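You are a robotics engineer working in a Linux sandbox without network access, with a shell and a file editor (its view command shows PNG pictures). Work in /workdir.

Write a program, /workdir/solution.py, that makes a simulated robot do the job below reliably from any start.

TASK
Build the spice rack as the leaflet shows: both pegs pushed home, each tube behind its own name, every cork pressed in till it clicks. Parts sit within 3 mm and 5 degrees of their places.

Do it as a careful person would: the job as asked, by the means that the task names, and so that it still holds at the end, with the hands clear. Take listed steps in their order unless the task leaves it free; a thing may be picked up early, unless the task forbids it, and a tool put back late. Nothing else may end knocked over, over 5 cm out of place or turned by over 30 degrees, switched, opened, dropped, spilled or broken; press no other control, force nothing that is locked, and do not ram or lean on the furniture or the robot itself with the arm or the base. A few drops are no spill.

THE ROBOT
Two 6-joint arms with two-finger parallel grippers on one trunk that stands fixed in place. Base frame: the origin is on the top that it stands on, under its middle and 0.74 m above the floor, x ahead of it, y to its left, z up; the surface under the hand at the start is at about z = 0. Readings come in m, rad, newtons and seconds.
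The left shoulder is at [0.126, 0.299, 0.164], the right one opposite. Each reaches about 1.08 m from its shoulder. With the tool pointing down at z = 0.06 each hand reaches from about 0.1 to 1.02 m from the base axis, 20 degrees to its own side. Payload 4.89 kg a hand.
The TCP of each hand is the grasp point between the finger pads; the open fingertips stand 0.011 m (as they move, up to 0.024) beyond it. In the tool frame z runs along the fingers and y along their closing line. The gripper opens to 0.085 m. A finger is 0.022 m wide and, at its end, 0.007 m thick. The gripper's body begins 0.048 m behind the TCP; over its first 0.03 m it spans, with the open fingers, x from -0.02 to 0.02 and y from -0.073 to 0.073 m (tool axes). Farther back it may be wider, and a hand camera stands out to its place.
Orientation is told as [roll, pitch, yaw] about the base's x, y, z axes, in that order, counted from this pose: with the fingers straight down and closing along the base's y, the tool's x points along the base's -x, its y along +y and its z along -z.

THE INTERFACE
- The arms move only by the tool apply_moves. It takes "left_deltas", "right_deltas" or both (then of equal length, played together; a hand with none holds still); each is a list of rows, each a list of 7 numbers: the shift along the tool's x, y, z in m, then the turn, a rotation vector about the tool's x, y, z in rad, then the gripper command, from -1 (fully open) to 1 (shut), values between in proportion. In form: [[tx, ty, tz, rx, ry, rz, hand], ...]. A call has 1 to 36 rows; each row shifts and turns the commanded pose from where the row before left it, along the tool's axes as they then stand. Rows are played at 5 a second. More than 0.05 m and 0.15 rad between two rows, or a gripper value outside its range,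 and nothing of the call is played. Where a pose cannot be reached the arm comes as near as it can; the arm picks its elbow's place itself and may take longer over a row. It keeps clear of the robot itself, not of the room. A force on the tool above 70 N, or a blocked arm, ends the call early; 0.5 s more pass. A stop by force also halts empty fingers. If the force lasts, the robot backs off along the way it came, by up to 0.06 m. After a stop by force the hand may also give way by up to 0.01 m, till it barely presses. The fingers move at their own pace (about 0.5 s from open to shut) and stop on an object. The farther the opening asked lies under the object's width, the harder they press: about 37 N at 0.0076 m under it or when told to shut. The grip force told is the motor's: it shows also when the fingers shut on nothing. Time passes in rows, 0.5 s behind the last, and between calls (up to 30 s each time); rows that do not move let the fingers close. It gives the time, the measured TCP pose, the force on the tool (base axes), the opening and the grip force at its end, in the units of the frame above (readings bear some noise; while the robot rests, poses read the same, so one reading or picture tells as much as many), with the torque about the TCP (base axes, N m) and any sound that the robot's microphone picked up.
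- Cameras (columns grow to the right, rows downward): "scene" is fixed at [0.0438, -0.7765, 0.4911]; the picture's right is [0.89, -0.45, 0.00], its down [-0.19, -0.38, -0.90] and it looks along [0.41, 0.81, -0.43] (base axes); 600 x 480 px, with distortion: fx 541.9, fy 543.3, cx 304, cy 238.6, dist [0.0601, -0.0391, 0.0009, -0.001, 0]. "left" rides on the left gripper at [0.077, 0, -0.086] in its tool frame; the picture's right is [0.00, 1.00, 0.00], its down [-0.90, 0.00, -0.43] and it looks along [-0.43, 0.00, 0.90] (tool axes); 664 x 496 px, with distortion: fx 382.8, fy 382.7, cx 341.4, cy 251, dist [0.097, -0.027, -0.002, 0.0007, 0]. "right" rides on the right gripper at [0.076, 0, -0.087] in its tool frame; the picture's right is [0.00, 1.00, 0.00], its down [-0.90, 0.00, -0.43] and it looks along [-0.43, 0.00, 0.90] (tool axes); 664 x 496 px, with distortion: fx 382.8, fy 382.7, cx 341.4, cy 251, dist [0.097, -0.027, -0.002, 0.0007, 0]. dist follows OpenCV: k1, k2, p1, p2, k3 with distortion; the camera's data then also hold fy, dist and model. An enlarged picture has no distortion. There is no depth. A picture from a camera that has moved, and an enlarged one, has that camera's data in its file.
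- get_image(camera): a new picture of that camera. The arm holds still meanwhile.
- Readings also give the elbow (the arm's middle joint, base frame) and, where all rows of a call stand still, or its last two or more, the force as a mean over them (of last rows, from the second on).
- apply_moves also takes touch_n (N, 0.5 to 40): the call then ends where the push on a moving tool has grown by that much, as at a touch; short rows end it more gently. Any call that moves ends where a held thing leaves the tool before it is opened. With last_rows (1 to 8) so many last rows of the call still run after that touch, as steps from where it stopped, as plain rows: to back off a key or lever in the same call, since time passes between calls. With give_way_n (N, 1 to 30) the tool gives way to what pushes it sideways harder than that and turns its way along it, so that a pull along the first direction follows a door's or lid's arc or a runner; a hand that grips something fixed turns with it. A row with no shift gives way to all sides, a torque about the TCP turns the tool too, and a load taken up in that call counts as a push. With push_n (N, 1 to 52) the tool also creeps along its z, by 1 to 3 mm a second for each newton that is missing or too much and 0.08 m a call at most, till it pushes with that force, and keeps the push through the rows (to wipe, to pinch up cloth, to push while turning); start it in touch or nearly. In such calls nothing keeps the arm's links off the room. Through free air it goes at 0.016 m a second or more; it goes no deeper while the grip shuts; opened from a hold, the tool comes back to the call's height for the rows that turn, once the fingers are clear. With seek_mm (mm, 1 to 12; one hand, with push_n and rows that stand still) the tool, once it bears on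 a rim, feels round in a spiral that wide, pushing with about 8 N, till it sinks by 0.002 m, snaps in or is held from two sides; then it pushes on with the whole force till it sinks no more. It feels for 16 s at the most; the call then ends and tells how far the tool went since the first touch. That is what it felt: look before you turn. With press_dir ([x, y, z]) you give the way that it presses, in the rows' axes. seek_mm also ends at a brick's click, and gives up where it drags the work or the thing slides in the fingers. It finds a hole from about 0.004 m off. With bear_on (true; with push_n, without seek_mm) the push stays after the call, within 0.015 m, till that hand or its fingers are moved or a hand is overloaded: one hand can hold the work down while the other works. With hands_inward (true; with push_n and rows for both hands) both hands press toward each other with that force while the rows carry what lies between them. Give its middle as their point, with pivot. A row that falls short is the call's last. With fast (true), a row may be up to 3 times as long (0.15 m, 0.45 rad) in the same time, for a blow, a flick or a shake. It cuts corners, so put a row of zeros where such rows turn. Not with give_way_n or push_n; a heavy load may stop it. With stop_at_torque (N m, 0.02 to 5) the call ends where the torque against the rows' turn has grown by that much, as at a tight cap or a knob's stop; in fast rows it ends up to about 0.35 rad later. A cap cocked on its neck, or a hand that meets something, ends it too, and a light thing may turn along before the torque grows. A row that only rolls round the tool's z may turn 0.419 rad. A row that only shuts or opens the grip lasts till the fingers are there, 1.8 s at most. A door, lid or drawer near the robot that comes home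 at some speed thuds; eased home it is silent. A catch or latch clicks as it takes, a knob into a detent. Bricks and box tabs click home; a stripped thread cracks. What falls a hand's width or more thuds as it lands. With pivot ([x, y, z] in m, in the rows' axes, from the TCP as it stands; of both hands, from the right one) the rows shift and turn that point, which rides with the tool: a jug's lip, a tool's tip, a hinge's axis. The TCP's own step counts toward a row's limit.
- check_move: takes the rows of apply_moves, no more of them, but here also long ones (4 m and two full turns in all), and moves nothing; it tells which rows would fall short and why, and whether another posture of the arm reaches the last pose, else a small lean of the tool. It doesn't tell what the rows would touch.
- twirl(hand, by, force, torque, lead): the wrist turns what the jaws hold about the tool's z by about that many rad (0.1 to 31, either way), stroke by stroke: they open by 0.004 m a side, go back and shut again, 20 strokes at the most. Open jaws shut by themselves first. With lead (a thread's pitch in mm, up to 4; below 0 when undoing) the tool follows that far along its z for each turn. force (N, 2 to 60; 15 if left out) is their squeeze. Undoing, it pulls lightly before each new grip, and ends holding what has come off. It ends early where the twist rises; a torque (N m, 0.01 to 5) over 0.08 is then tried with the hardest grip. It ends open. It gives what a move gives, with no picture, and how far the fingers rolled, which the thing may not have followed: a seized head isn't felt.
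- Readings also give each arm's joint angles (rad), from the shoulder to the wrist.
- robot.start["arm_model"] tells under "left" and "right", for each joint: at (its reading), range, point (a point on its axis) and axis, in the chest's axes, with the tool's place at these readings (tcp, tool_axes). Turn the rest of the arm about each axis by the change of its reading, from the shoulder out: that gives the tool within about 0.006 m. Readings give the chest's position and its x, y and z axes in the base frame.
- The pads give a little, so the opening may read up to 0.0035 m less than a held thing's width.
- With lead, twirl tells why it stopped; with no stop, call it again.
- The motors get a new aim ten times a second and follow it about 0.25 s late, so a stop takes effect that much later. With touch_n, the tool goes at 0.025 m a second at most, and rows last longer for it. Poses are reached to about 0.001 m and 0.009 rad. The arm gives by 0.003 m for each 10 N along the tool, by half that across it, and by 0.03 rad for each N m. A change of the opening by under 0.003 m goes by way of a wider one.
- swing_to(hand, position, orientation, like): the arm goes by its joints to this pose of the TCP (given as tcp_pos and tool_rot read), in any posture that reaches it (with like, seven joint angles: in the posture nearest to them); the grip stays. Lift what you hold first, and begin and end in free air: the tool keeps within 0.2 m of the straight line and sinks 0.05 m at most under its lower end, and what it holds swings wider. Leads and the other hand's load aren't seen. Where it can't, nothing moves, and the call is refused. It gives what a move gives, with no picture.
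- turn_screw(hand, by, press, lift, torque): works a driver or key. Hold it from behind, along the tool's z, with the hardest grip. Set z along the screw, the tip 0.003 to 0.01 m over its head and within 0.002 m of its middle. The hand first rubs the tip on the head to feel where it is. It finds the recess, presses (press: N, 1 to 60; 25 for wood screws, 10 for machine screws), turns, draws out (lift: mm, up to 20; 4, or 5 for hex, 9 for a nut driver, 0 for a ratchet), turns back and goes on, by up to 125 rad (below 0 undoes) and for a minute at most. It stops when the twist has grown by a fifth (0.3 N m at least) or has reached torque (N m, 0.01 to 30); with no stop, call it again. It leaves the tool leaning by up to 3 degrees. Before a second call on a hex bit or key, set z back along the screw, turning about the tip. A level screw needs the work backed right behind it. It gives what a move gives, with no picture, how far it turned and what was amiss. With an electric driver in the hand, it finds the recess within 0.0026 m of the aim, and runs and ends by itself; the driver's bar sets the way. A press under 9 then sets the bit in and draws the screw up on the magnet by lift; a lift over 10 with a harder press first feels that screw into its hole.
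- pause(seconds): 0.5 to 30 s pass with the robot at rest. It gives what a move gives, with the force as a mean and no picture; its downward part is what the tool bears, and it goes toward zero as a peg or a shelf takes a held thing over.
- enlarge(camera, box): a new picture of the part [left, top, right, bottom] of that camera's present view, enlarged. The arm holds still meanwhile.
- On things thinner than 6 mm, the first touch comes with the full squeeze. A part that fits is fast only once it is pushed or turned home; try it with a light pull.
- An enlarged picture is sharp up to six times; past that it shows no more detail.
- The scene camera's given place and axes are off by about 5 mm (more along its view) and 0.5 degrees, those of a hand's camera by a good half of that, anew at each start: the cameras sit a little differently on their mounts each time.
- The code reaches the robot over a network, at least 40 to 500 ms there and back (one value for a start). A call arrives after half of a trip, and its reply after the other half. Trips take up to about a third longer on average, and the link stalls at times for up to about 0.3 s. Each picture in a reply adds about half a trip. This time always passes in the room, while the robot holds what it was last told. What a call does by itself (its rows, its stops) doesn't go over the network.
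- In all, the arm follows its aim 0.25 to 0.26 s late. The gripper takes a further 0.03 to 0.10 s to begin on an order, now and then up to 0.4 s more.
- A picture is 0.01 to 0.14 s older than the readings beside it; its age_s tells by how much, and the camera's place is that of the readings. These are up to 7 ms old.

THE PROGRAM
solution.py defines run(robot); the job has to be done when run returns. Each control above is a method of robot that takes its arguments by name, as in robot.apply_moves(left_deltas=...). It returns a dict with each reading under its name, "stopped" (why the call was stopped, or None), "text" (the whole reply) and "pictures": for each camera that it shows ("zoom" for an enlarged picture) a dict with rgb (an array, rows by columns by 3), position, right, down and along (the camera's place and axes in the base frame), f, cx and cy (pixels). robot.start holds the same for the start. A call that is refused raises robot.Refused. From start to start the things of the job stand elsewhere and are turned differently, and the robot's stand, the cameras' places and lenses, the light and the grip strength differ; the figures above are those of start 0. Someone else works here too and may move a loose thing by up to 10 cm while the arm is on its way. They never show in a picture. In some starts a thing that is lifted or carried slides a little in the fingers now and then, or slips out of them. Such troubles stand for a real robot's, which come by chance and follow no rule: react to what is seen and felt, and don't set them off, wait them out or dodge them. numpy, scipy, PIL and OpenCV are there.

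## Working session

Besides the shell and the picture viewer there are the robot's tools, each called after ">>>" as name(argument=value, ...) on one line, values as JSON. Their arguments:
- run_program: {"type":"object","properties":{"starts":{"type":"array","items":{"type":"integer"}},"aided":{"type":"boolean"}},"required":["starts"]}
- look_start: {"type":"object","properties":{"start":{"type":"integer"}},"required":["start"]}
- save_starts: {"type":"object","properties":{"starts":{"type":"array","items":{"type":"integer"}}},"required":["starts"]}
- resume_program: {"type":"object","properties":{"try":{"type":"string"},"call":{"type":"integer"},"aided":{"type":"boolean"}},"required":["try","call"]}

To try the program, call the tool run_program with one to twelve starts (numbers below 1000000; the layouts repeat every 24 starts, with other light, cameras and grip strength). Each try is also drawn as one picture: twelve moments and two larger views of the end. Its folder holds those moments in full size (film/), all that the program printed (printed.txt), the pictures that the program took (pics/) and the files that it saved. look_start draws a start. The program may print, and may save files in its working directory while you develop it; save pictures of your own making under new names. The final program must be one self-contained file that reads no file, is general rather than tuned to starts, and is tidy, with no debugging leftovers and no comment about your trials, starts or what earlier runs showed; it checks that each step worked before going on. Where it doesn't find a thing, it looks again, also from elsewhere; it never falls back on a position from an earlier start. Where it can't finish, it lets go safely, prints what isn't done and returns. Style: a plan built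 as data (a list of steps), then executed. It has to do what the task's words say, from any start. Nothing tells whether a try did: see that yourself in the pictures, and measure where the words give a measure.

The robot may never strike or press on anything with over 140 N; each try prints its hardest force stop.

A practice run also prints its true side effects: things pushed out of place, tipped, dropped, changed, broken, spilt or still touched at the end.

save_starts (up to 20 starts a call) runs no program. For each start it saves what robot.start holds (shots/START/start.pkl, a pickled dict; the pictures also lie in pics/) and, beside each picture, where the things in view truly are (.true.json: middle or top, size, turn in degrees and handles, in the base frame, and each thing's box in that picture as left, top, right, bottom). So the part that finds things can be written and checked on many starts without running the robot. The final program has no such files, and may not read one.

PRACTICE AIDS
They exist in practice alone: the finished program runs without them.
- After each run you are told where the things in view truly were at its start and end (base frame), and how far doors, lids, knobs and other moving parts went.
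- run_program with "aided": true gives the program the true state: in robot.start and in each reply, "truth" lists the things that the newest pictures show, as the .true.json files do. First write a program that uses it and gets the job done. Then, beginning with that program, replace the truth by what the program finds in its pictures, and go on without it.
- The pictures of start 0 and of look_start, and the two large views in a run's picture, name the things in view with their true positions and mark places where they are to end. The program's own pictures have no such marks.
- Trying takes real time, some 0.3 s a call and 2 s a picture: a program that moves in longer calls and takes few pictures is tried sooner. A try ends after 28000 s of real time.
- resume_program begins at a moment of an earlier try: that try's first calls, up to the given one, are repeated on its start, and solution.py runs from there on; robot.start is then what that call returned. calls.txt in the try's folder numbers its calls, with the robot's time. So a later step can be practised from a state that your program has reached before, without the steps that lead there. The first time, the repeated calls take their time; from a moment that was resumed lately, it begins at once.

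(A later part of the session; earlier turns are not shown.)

View /workdir/dev/a.png

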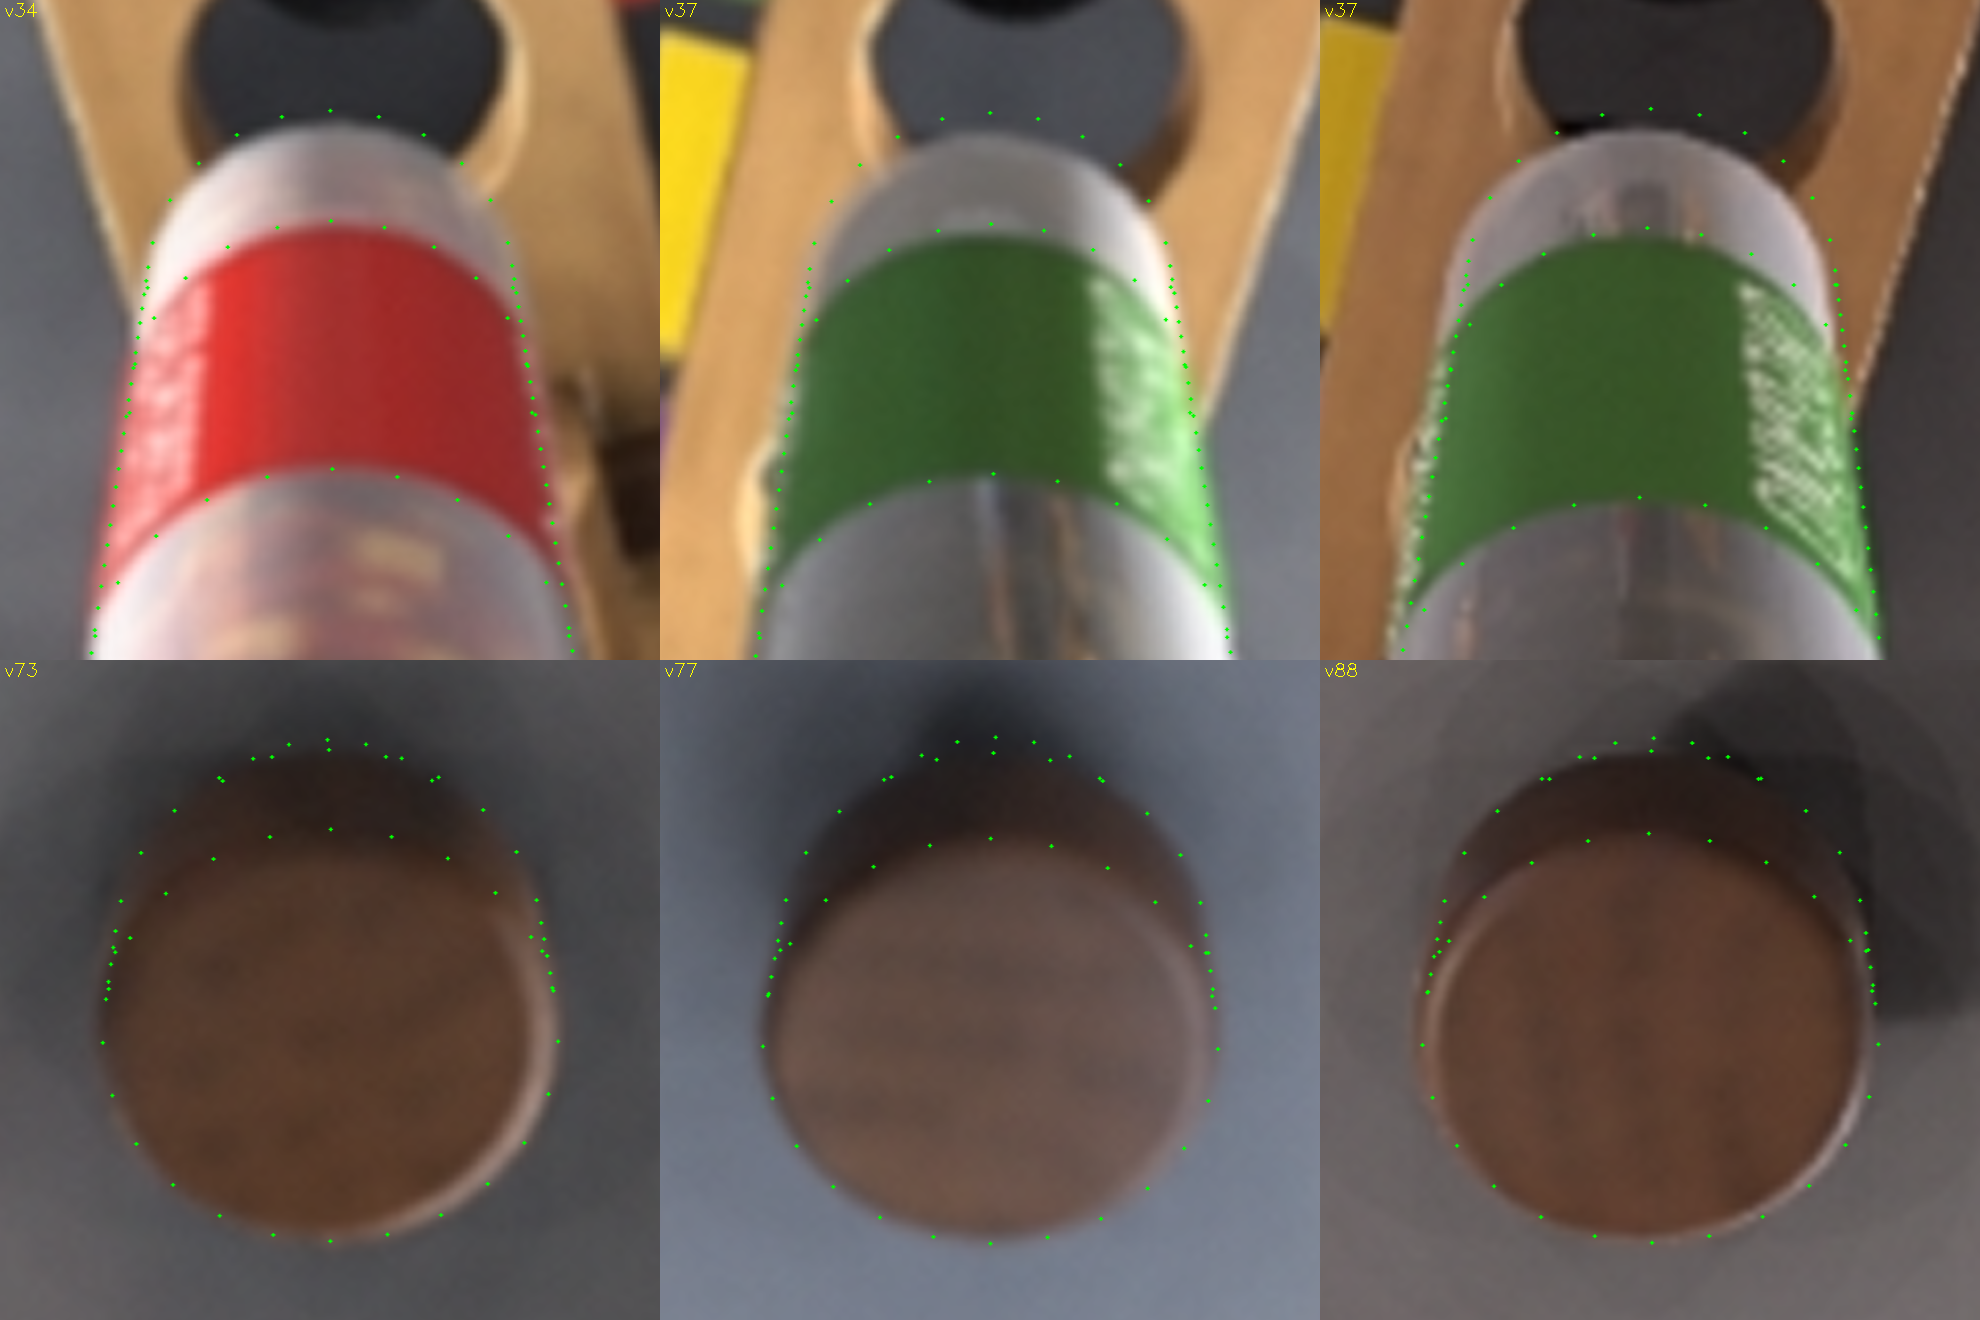

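```bash
cd /workdir; ls; ls dev runs; wc -l src/*.py; cat dev/build.sh; cat dev/wrap.py
```

```text
dev
pics
runs
shots
solution.py
src
start0
dev:
a.png
b.png
b_with_pads.py.txt
build.sh
c1_with_pads.py.txt
cal0.npy
cmcheck.py
fitdims.py
kin.py
lib0.py
lib1.py
lib2.py
m0.png
m1.png
m2.png
m3.png
mk.py
mont.py
mounts.pkl
off.py
ortho.py
rec.py
tiles.py
truth.pkl
truth.py
views.py
vis0.py
wrap.py

runs:
002_start1
004_start17
005_start17
006_start17
007_start0
008_start0
009_start0
010_start0
011_start0
012_start0
013_start0
014_start0
015_start0
015_start1
015_start10
015_start11
015_start2
015_start3
015_start4
015_start5
015_start6
015_start7
015_start8
015_start9
016_start12
016_start13
016_start15
016_start17
016_start18
016_start20
016_start21
016_start22
016_start26
016_start34
016_start35
017_start0
018_start0
018_start1
018_start2
  177 src/a_geom.py
  179 src/b_world.py
  232 src/c1_edges.py
  166 src/c2_search.py
  203 src/d_arm.py
  183 src/e_plan.py
  355 src/f_cell.py
 1495 total
#!/bin/bash
cd /workdir; cat src/*.py > /tmp/core.py; python3 -m pyflakes /tmp/core.py 2>/dev/null
if [ "$1" = final ]; then cp /tmp/core.py solution.py; else cat /tmp/core.py dev/wrap.py > solution.py; fi
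python3 -c "import ast;ast.parse(open('/workdir/solution.py').read())"; wc -l /tmp/core.py


# ================= dev logging (not part of the final program)
import pickle as _pk, time as _tm, traceback as _tb, sys as _sys
np.set_printoptions(precision=1, suppress=True, linewidth=200)
_L = open('log.txt', 'w'); _REC = []; _N = [0]; _CELL = [None]
def _log(*a): print(*a, file=_L, flush=True)
_print = print
def print(*a, **k):
    _print(*a, **k)
    if 'file' not in k: _log('!!', *a)
_look0 = Arm.look
def _look(self):
    v = _look0(self); v.n = _N[0]; _N[0] += 1
    _REC.append(('view', v.n, self.hand, {a.hand: (a.q, float(a.read('finger_gap'))) for a in self.cell.arms}, self.T, {k: x for k, x in v.lens.items() if k != 'rgb'})); return v
Arm.look = _look
_fit0 = fit
def fit(thing, views, freedom, around=()):
    T0 = thing.T; who = _sys._getframe(1).f_code.co_name; s = _fit0(thing, views, freedom, around)
    if who == '<listcomp>': who = _sys._getframe(2).f_code.co_name
    if who not in ('search', 'calibrate', 'tubes_in'):
        d = difference(thing.T, T0); d[:3] = thing.middle - Thing(thing.kind, T0).middle
        R = views[0].arm.T[:3, :3]; d = np.r_[d[:3] @ R, d[3:] @ R]
        _log(f'   fit {who} {thing.kind} v{[v.n for v in views] if len(views) < 4 else len(views)} s={s:.2f} d={d * 1e3}')
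        _REC.append(('fit', who, thing.kind, T0, thing.T, [v.n for v in views], {v.arm.hand: v.arm.mount for v in views}, np.array(freedom), [(t.kind, t.T) for t in around if t is not thing], s))
    return s
_move0 = Cell.move
_CALLS = [0]
def _move(self, **k):
    r = _move0(self, **k); h = next(iter(k))[:-7]; _CALLS[0] += 1
    ex = [l for l in r['text'].split('\n') if not l.startswith(('time_s', 'left_', 'right_', 'chest', 'left joints', 'right joints', 'truth', 'stops so far')) and l.strip()]
    if ex or r['stopped'] or 'touch_n' in k or norm(np.array(r[h + '_ft_force'])) > 3:
        _log(f"   call {_CALLS[0] + _N[0]} t={r['time_s']:.0f} {h} {_sys._getframe(3).f_code.co_name} F={np.array(r[h + '_ft_force'])} gap={r[h + '_finger_gap']}", *[e[:110] for e in ex])
    return r
Cell.move = _move
def _wrap(cls, name, say):
    f = getattr(cls, name)
    def g(self, *a, **k):
        r = None
        try:
            r = f(self, *a, **k); return r
        finally:
            _log(say(self, r, *a))
    setattr(cls, name, g)
_wrap(Cell, 'lead_in', lambda s, r, arm, *a: f'   short {r if r is None else round(r * 1e3, 1)}')
_wrap(Cell, 'take_stock', lambda s, r, v: f'stock {dict(Counter(t.kind for t in s.table.things))} {s.table.low * 1e3} {s.table.high * 1e3}')
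_wrap(Cell, 'stands_out', lambda s, r, *a: f'   out {r if r is None else round(r * 1e3, 1)}')
_wrap(Cell, 'push_home', lambda s, r, *a: f'   pushed {r}')
_mh0 = Cell.measure_hold
def _mh(self, arm, view):
    h = arm.hold; k = arm.load.kind; m = Thing(k, h).middle; _mh0(self, arm, view); d = difference(arm.hold, h); d[:3] = Thing(k, arm.hold).middle - m
    _log(f'   HOLD {k} v{view.n} {d * 1e3}')
    if self.table.named('rail'):
        p = Thing('plinth', self.table.named('plinth').T); r = Thing('rail', self.table.named('rail').T); o = [t for t in self.table.things if t.kind not in ('plinth', 'rail')]
        sp = _fit0(p, [view], sliding(0.006, 0.025), o + [r]); sr = _fit0(r, [view], sliding(0.006, 0.025), o)
        x = place(inv(p.T), arm.load.middle)[0]; _log(f'   rail on plinth {sp:.2f} {sr:.2f} {place(inv(p.T) @ r.T, (x, 0, 0))[:2] * 1e3 - (x * 1e3, 10.5)}')
Cell.measure_hold = _mh
_pick0 = Cell.pick
def _pick(self, g):
    _log(f"pick {g.thing.kind} {g.thing.name} at {g.thing.middle * 1e3} {g.arm.hand} cost {g.cost:.1f} lean {np.degrees(np.arccos(np.clip(-g.hold[2, 2], -1, 1))):.0f} call {_CALLS[0] + _N[0]}"); _pick0(self, g)
Cell.pick = _pick
_build0 = Cell.carry_out
def _build(self, st):
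    _CELL[0] = self
    _REC.append(('state', st.name, _CALLS[0] + _N[0], [(t.kind, t.T, t.name, t.built) for t in self.table.things], {a.hand: a.mount for a in self.arms}, self.table.low, self.table.high, self.colours))
    _log(f"== {st.name} call {_CALLS[0] + _N[0]} t={self.reply['time_s']:.0f}"); return _build0(self, st)
Cell.carry_out = _build
_run0 = run
def run(robot):
    t0 = _tm.time()
    try: _run0(robot)
    except Exception: print(_tb.format_exc()[-900:])
    _print(f'real {_tm.time() - t0:.0f}s cpu {_tm.process_time():.0f}s calls {_CALLS[0]} pics {_N[0]}')
    _pk.dump(_REC, open('rec.pkl', 'wb'))
```

```bash
cd /workdir; cat src/a_geom.py src/b_world.py
```

```text
"""Builds the spice rack of the leaflet with two arms and their hand cameras.

The table is surveyed, the hand cameras are calibrated on the plinth, and then the steps of
PLAN are carried out. Each step measures its part anew, plans its moves against a model of
the table, and is checked by touch and by sight before the next one begins.
Lengths are in metres; a pose is a 4 x 4 matrix in the base frame.
"""
from collections import Counter
from contextlib import suppress
from dataclasses import dataclass, field, replace
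from functools import cache, cached_property
from itertools import product

import cv2
import numpy as np
from scipy.ndimage import gaussian_filter1d
from scipy.optimize import linear_sum_assignment
from scipy.spatial.distance import cdist
from scipy.spatial.transform import Rotation

MM = 0.001
HANDS = ("right", "left")


class Trouble(Exception):
    """A step did not go as meant; it may be tried again."""


# ---------------------------------------------------------------- poses

def pose(position=(0, 0, 0), rotation=None):
    T = np.eye(4)
    T[:3, 3] = position
    if rotation is not None:
        T[:3, :3] = rotation
    return T


def turn(vector):
    return Rotation.from_rotvec(vector).as_matrix()


def flat(x=0.0, y=0.0, z=0.0, yaw=0.0):
    return pose((x, y, z), turn((0, 0, yaw)))


def nudged(T, step):
    """T shifted by step[:3] and turned about its own origin by step[3:], in base axes."""
    return pose(T[:3, 3] + step[:3], turn(step[3:]) @ T[:3, :3])


def shifted(T, shift):
    return pose(T[:3, 3] + shift, T[:3, :3])


def raised(T, height):
    return shifted(T, (0, 0, height))


def difference(A, B):
    """The step that nudges pose B into pose A."""
    return np.r_[A[:3, 3] - B[:3, 3], Rotation.from_matrix(A[:3, :3] @ B[:3, :3].T).as_rotvec()]


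def place(T, points):
    return np.asarray(points) @ T[:3, :3].T + T[:3, 3]


def heading(T):
    return np.arctan2(T[1, 0], T[0, 0])


def norm(v):
    return np.linalg.norm(v, axis=-1)


inv = np.linalg.inv
UP = np.array([0.0, 0.0, 1.0])
DOWN = pose(rotation=np.diag([-1.0, 1.0, -1.0]))


# ---------------------------------------------------------------- the robot's own shape

SHOULDER = np.array([0.06, -0.42, 0.164])
MIRROR = {"right": np.ones(3), "left": np.array([1.0, -1.0, 1.0])}
JOINT_LOW = np.array([-2.9, -1.6, 0.3, -1.1, 0.5, -2.98])
JOINT_HIGH = np.array([2.9, 1.9, 2.8, 4.7, 2.65, 2.98])
PARKED = np.array([1.4, -0.15, 0.6, 0.45, np.pi / 2, 1.4])
OPEN = 0.085


def forward(hand, q):
    """Tool poses for rows of joint angles, and the links as (from, to, radius, spheres)."""
    q1, q2, q3, q4, q5, q6 = np.atleast_2d(q).T[:, :, None]
    out = np.hstack([np.cos(q1), np.sin(q1), 0 * q1])
    side = np.cross(UP, out)
    upper = np.sin(q2) * out + np.cos(q2) * UP
    fore = np.sin(q2 + q3) * out + np.cos(q2 + q3) * UP
    wrist = np.cos(q2 + q3 - q4) * out - np.sin(q2 + q3 - q4) * UP
    z = np.cross(side, wrist) * np.sin(q5) + side * np.cos(q5)
    x = -wrist * np.cos(q6) - np.cross(z, wrist) * np.sin(q6)
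    base = SHOULDER + 0 * out
    elbow = base + 0.425 * upper + 0.007 * side
    first = elbow + 0.392 * fore
    second = first + 0.127 * side
    third = second + 0.1 * wrist
    links = [(base + 0.038 * side, base + 0.158 * side, 0.062, 4),
             (base + 0.138 * side + 0.05 * upper, base + 0.138 * side + 0.4 * upper, 0.052, 9),
             (elbow + 0.02 * side, elbow + 0.14 * side, 0.056, 4),
             (elbow + 0.04 * fore, first, 0.041, 10),
             (first - 0.02 * side, second, 0.042, 5),
             (second + 0.04 * wrist, third + 0.01 * wrist, 0.042, 3),
             (third - 0.02 * z, third + 0.06 * z, 0.042, 3)]
    m = MIRROR[hand]
    T = np.tile(np.eye(4), (len(q1), 1, 1))
    T[:, :3, :3] = np.stack([x, np.cross(z, x), z], axis=2) * m * m[:, None]
    T[:, :3, 3] = (third + 0.242 * z) * m
    return T, [(a * m, b * m, radius, count) for a, b, radius, count in links]


def inverse(hand, poses):
    """Joint angles, elbow up, for tool poses; a row is NaN where the arm does not reach."""
    T, m = np.reshape(poses, (-1, 4, 4)), MIRROR[hand]
    x, z = T[:, :3, 0] * m, T[:, :3, 2] * m
    d = T[:, :3, 3] * m - 0.242 * z - SHOULDER
    with np.errstate(invalid="ignore"):
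        q1 = np.arctan2(d[:, 1], d[:, 0]) - np.arcsin(0.134 / np.hypot(d[:, 0], d[:, 1]))
        out = np.stack([np.cos(q1), np.sin(q1), 0 * q1], axis=1)
        pitch = np.arctan2(-(z * out).sum(1), -z[:, 2])
        wrist = np.cos(pitch)[:, None] * out - np.sin(pitch)[:, None] * UP
        d = d - 0.1 * wrist
        far, high = (d * out).sum(1), d[:, 2]
        q3 = np.arccos((far ** 2 + high ** 2 - 0.425 ** 2 - 0.392 ** 2) / (2 * 0.425 * 0.392))
        q2 = np.arctan2(far, high) - np.arctan2(0.392 * np.sin(q3), 0.425 + 0.392 * np.cos(q3))
        q5 = np.arccos((z * np.cross(UP, out)).sum(1))
    q6 = np.arctan2(-(x * np.cross(z, wrist)).sum(1), -(x * wrist).sum(1))
    return np.stack([q1, q2, q3, q2 + q3 - pitch, q5, q6], axis=1)


def fingertip(gap):
    """How far the fingertips stand beyond the TCP at this opening."""
    return 0.024 - 0.0572 * (1 - np.sqrt(1 - ((gap / 2 - 0.005) / 0.0572) ** 2))


def gripper_spheres(gap):
    """Rows of x, y, z and radius in the tool frame: body, camera and fingers."""
    half, tip = gap / 2 / MM, fingertip(gap) / MM
    balls = [(0, 0, -150, 42), (0, 0, -120, 43), (0, 0, -88, 41), (-38, 0, -100, 24),
             (50, 0, -118, 24), (81, 0, -98, 32)]
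    for s in (-1, 1):
        balls += [(0, s * 48, -72, 22), (0, s * (34 + half / 2), -52, 18)]
        for x in (-7, 0, 7):
            balls += [(x, s * (half + 4), tip - back, 4.3) for back in (4, 11, 18, 25)]
        for x in (-6, 6):
            balls += [(x, s * (half + 8), tip - 33, 8), (x, s * (half + 17), tip - 49, 13)]
    return np.array(balls) * MM


def arm_spheres(hand, q, riders):
    """Centres (poses, spheres, 3) and radii of the arm's links, then of what rides on the tool."""
    T, links = forward(hand, q)
    centres = [np.linspace(a, b, count, axis=1) for a, b, _, count in links]
    radii = [np.full(count, radius) for _, _, radius, count in links]
    centres.append(np.einsum("nij,kj->nki", T[:, :3, :3], riders[:, :3]) + T[:, None, :3, 3])
    return np.concatenate(centres, axis=1), np.concatenate(radii + [riders[:, 3]])


def column(start, end, radius, count):
    return np.c_[np.linspace(start, end, count), np.full(count, radius)]


UPPER_ARM, FOREARM, WRIST, LINKS = 13, 17, 27, 38
TRUNK = np.vstack([column((0, 0, 0.08), (-0.13, 0, 0.9), 0.026, 30),
                   column((-0.07, 0, 0.05), (0.02, 0, 0.05), 0.05, 4),
                   column((0, 0, 0.01), (-0.12, 0, 0.93), 0.055, 2)])
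FEET = {hand: column((0.06, -0.42 * m[1], 0.02), (0.06, -0.42 * m[1], 0.185), 0.064, 6)
        for hand, m in MIRROR.items()}


# ---------------------------------------------------------------- the things on the table

def solid(centre, half, radius=0.0):
    """An upright box in mm, grown sideways by radius: a cylinder if it has no width."""
    return np.r_[centre, half, radius] * MM


def segment(a, b):
    """Rows of point and direction along a straight edge given in mm."""
    a, b = np.array(a, float), np.array(b, float)
    length = norm(b - a)
    count = int(np.clip(length / 2.5, 3, 50))
    along = np.tile((b - a) / length, (count, 1))
    return np.c_[(a + along * np.linspace(1.5, length - 1.5, count)[:, None]) * MM, along]


def rectangle(centre, half):
    """The edges of a rectangle whose half size is 0 along one axis."""
    u, v = np.diag(half)[np.nonzero(half)]
    corners = np.array(centre) + [-u - v, u - v, u + v, v - u]
    return np.vstack([segment(corners[i - 1], corners[i]) for i in range(4)])


def circle(centre, radius):
    angle = np.linspace(0, 2 * np.pi, 24, endpoint=False)
    out = np.c_[np.cos(angle), np.sin(angle), 0 * angle]
    return np.c_[(centre + radius * out) * MM, np.cross(UP, out)]


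POCKETS = np.arange(-120, 121, 40)
ROW, ENDS = 10.5, (-158, 158)
PATCHES = [((x, -14.5, 24), (17.2, 6.5, 0)) for x in POCKETS]
SOLIDS = {
    "plinth": [solid((0, 0, 12), (180, 42.5, 12))],
    "rail": [solid((0, 0, 7), (180, 22, 7))],
    "upright": [solid((0, 0, 7), (9, 15, 7)), solid((0, 0, 40), (9, 22, 26)),
                solid((0, 0, 81.5), (9, 12, 15.5)), solid((0, 0, 99), (6.35, 9.25, 2))],
    "peg": [solid((0, -20, 0), (7.9, 11.8, 7.7)), solid((0, 9.9, 0), (4, 18.1, 4))],
    "tube": [solid((0, 0, 65), (0, 0, 65), 12.3)],
    "cork": [solid((0, 0, 18.5), (0, 0, 6.5), 13.15), solid((0, 0, 6), (0, 0, 6), 9.5)],
    "holder": [solid((0, 0, 14), (104.5, 52, 14))],
    "block": [solid((0, 0, 11), (65, 35, 11))],
    "leaflet": [solid((0, 150, -0.5), (210, 150, 0.5))],
}
MARKS = {
    "plinth": [rectangle(*patch) for patch in PATCHES] + [circle((x, ROW, 24), 13.25) for x in POCKETS],
    "rail": [circle((x, 0, 14), 13.45) for x in POCKETS] + [rectangle((x, 0, 14), (9.6, 12.5, 0)) for x in ENDS],
    "upright": [rectangle((0, y, 84.5), (4.5, 0, 4.5)) for y in (-12, 12)],
    "peg": [rectangle((0, 32, 0), (2, 0, 2))] + [segment((4 * x, 28, 4), (2 * x, 32, 2)) for x in (-1, 1)],
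    "tube": [circle((0, 0, z), r) for z, r in ((0, 12.3), (22, 12.3), (59, 12.3), (97.5, 12.3), (107.5, 12.3), (130, 12.3))],
    "cork": [circle((0, 0, z), r) for z, r in ((0, 9.5), (12, 13.15), (25, 13.15))],
    "block": [rectangle((x, 0, 22), (10, 16, 0)) for x in (-35, 35)],
}
ROUND = ("tube", "cork")  # their rims are rounded, and are given as marks
LOAD_SPHERES = {
    "rail": np.vstack([column((-168, y, 7), (168, y, 7), 14, 18) for y in (-11, 11)]) * MM,
    "upright": np.vstack([column((0, y, 10), (0, y, 60), 14, 4) for y in (-11, 11)]) * MM,
    "peg": column((0, -24, 0), (0, 26, 0), 10, 5) * MM,
    "tube": column((0, 0, 10), (0, 0, 100), 14, 7) * MM,
    "cork": column((0, 0, 10), (0, 0, 16), 14, 2) * MM,
}


@dataclass(eq=False)
class Thing:
    kind: str
    T: np.ndarray
    name: str = ""
    built: bool = False
    failures: Counter = field(default_factory=Counter)  # by hand

    @property
    def middle(self):
        return place(self.T, np.mean(SOLIDS[self.kind], axis=0)[:3])


@cache
def fixed_edges(kind):
    """The edges of a kind's solids, but for those where two solids join, and its marks."""
    rows = list(MARKS.get(kind, []))
    for s in [] if kind in ROUND else SOLIDS[kind]:
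        centre, half = s[:3] / MM, s[3:6] / MM
        ends = [centre - half * UP, centre + half * UP]
        corners = half * [(1, 1, 0), (1, -1, 0), (-1, 1, 0), (-1, -1, 0)]
        edges = np.vstack([rectangle(end, half * [1, 1, 0]) for end in ends]
                          + [segment(ends[0] + c, ends[1] + c) for c in corners if half[2] > 2])
        rows.append(edges[distance_from([o for o in SOLIDS[kind] if o is not s], edges[:, :3]) > 0.1 * MM])
    return np.vstack(rows)


def outline(kind, eye):
    """Rows of point and direction along all edges of a kind, as seen from eye in its frame."""
    rows = [fixed_edges(kind)]
    for _, _, z, _, _, half, radius in np.array(SOLIDS[kind]) / MM:
        if 0 < radius < norm(eye[:2]) / MM:
            for side in (-1, 1):
                angle = np.arctan2(eye[1], eye[0]) + side * np.arccos(radius * MM / norm(eye[:2]))
                x, y = radius * np.cos(angle), radius * np.sin(angle)
                rows.append(segment((x, y, z - half), (x, y, z + half)))
    return np.vstack(rows)


def distance_from(solids, points):
    nearest = np.full(points.shape[:-1], 1.0)
    for s in solids:
        d = np.abs(points - s[:3]) - s[3:6]
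        aside = np.hypot(np.maximum(d[..., 0], 0), np.maximum(d[..., 1], 0)) - s[6]
        nearest = np.minimum(nearest, np.hypot(np.maximum(aside, 0), np.maximum(d[..., 2], 0)))
    return nearest


def distance_to(things, points):
    """Distance from each point to the nearest of the things."""
    nearest = np.full(points.shape[:-1], 1.0)
    for thing in things:
        local = (points - thing.T[:3, 3]) @ thing.T[:3, :3]
        nearest = np.minimum(nearest, distance_from(SOLIDS[thing.kind], local))
    return nearest


def sphere_gaps(centres, radii, others):
    d = cdist(centres.reshape(-1, 3), others[:, :3]) - others[:, 3]
    return d.min(axis=1).reshape(centres.shape[:-1]) - radii


WALL_MARGIN = np.array([0.05, 0.01])  # a window frame and sill stand out of the front wall


class Table:
    """What is known to stand on the table, and how much room it leaves an arm."""

    def __init__(self):
        self.things = []
        self.last_seen = None  # where a thing that is missed now was last
        self.low, self.high = np.array([0.02, -0.6]), np.array([0.74, 0.59])

    def all(self, kind):
        return [t for t in self.things if t.kind == kind]

    def named(self, name):
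        return next((t for t in self.things if t.name == name), None)

    def parts_for(self, step):
        """The part that has the step's name, or else the nameless ones of its kind."""
        parts = self.all(step.kind)
        return [t for t in parts if t.name == step.name] or [t for t in parts if not t.name]

    @property
    def anchor(self):
        """The part of the rack by which its place is best measured."""
        return self.named("rail") or self.named("plinth")

    def move_rack(self, part, T):
        """Moves all that is built as one body, so that this part of it comes to pose T."""
        change = T @ inv(part.T)
        for thing in self.things:
            if thing.built:
                thing.T = change @ thing.T

    def forget(self, thing):
        self.things.remove(thing)
        self.last_seen = thing.middle

    def room(self, hand, q, riders, other_arm, ignore=()):
        """Per pose and sphere: the distance to the things, and the room to spare to the robot."""
        lawful = ((q > JOINT_LOW) & (q < JOINT_HIGH)).all(axis=1)
        centres, radii = arm_spheres(hand, np.where(lawful[:, None], q, PARKED), riders)
        things = distance_to([t for t in self.things if t not in ignore], centres)
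        walls = (self.high - WALL_MARGIN - centres[..., :2]).min(axis=2)
        things = np.minimum(np.minimum(things, walls), centres[..., 2]) - radii
        robot = np.minimum(sphere_gaps(centres, radii, TRUNK) - 0.005,
                           sphere_gaps(centres, radii, other_arm) - 0.024)
        own = norm(centres[:, WRIST:, None] - centres[:, None, :UPPER_ARM]) - radii[:UPPER_ARM]
        own = np.minimum(own.min(axis=2), sphere_gaps(centres[:, WRIST:], 0, FEET[hand]))
        robot[:, WRIST:] = np.minimum(robot[:, WRIST:], own - radii[WRIST:] - 0.028)
        robot[~lawful] = -1.0
        return things, robot
```

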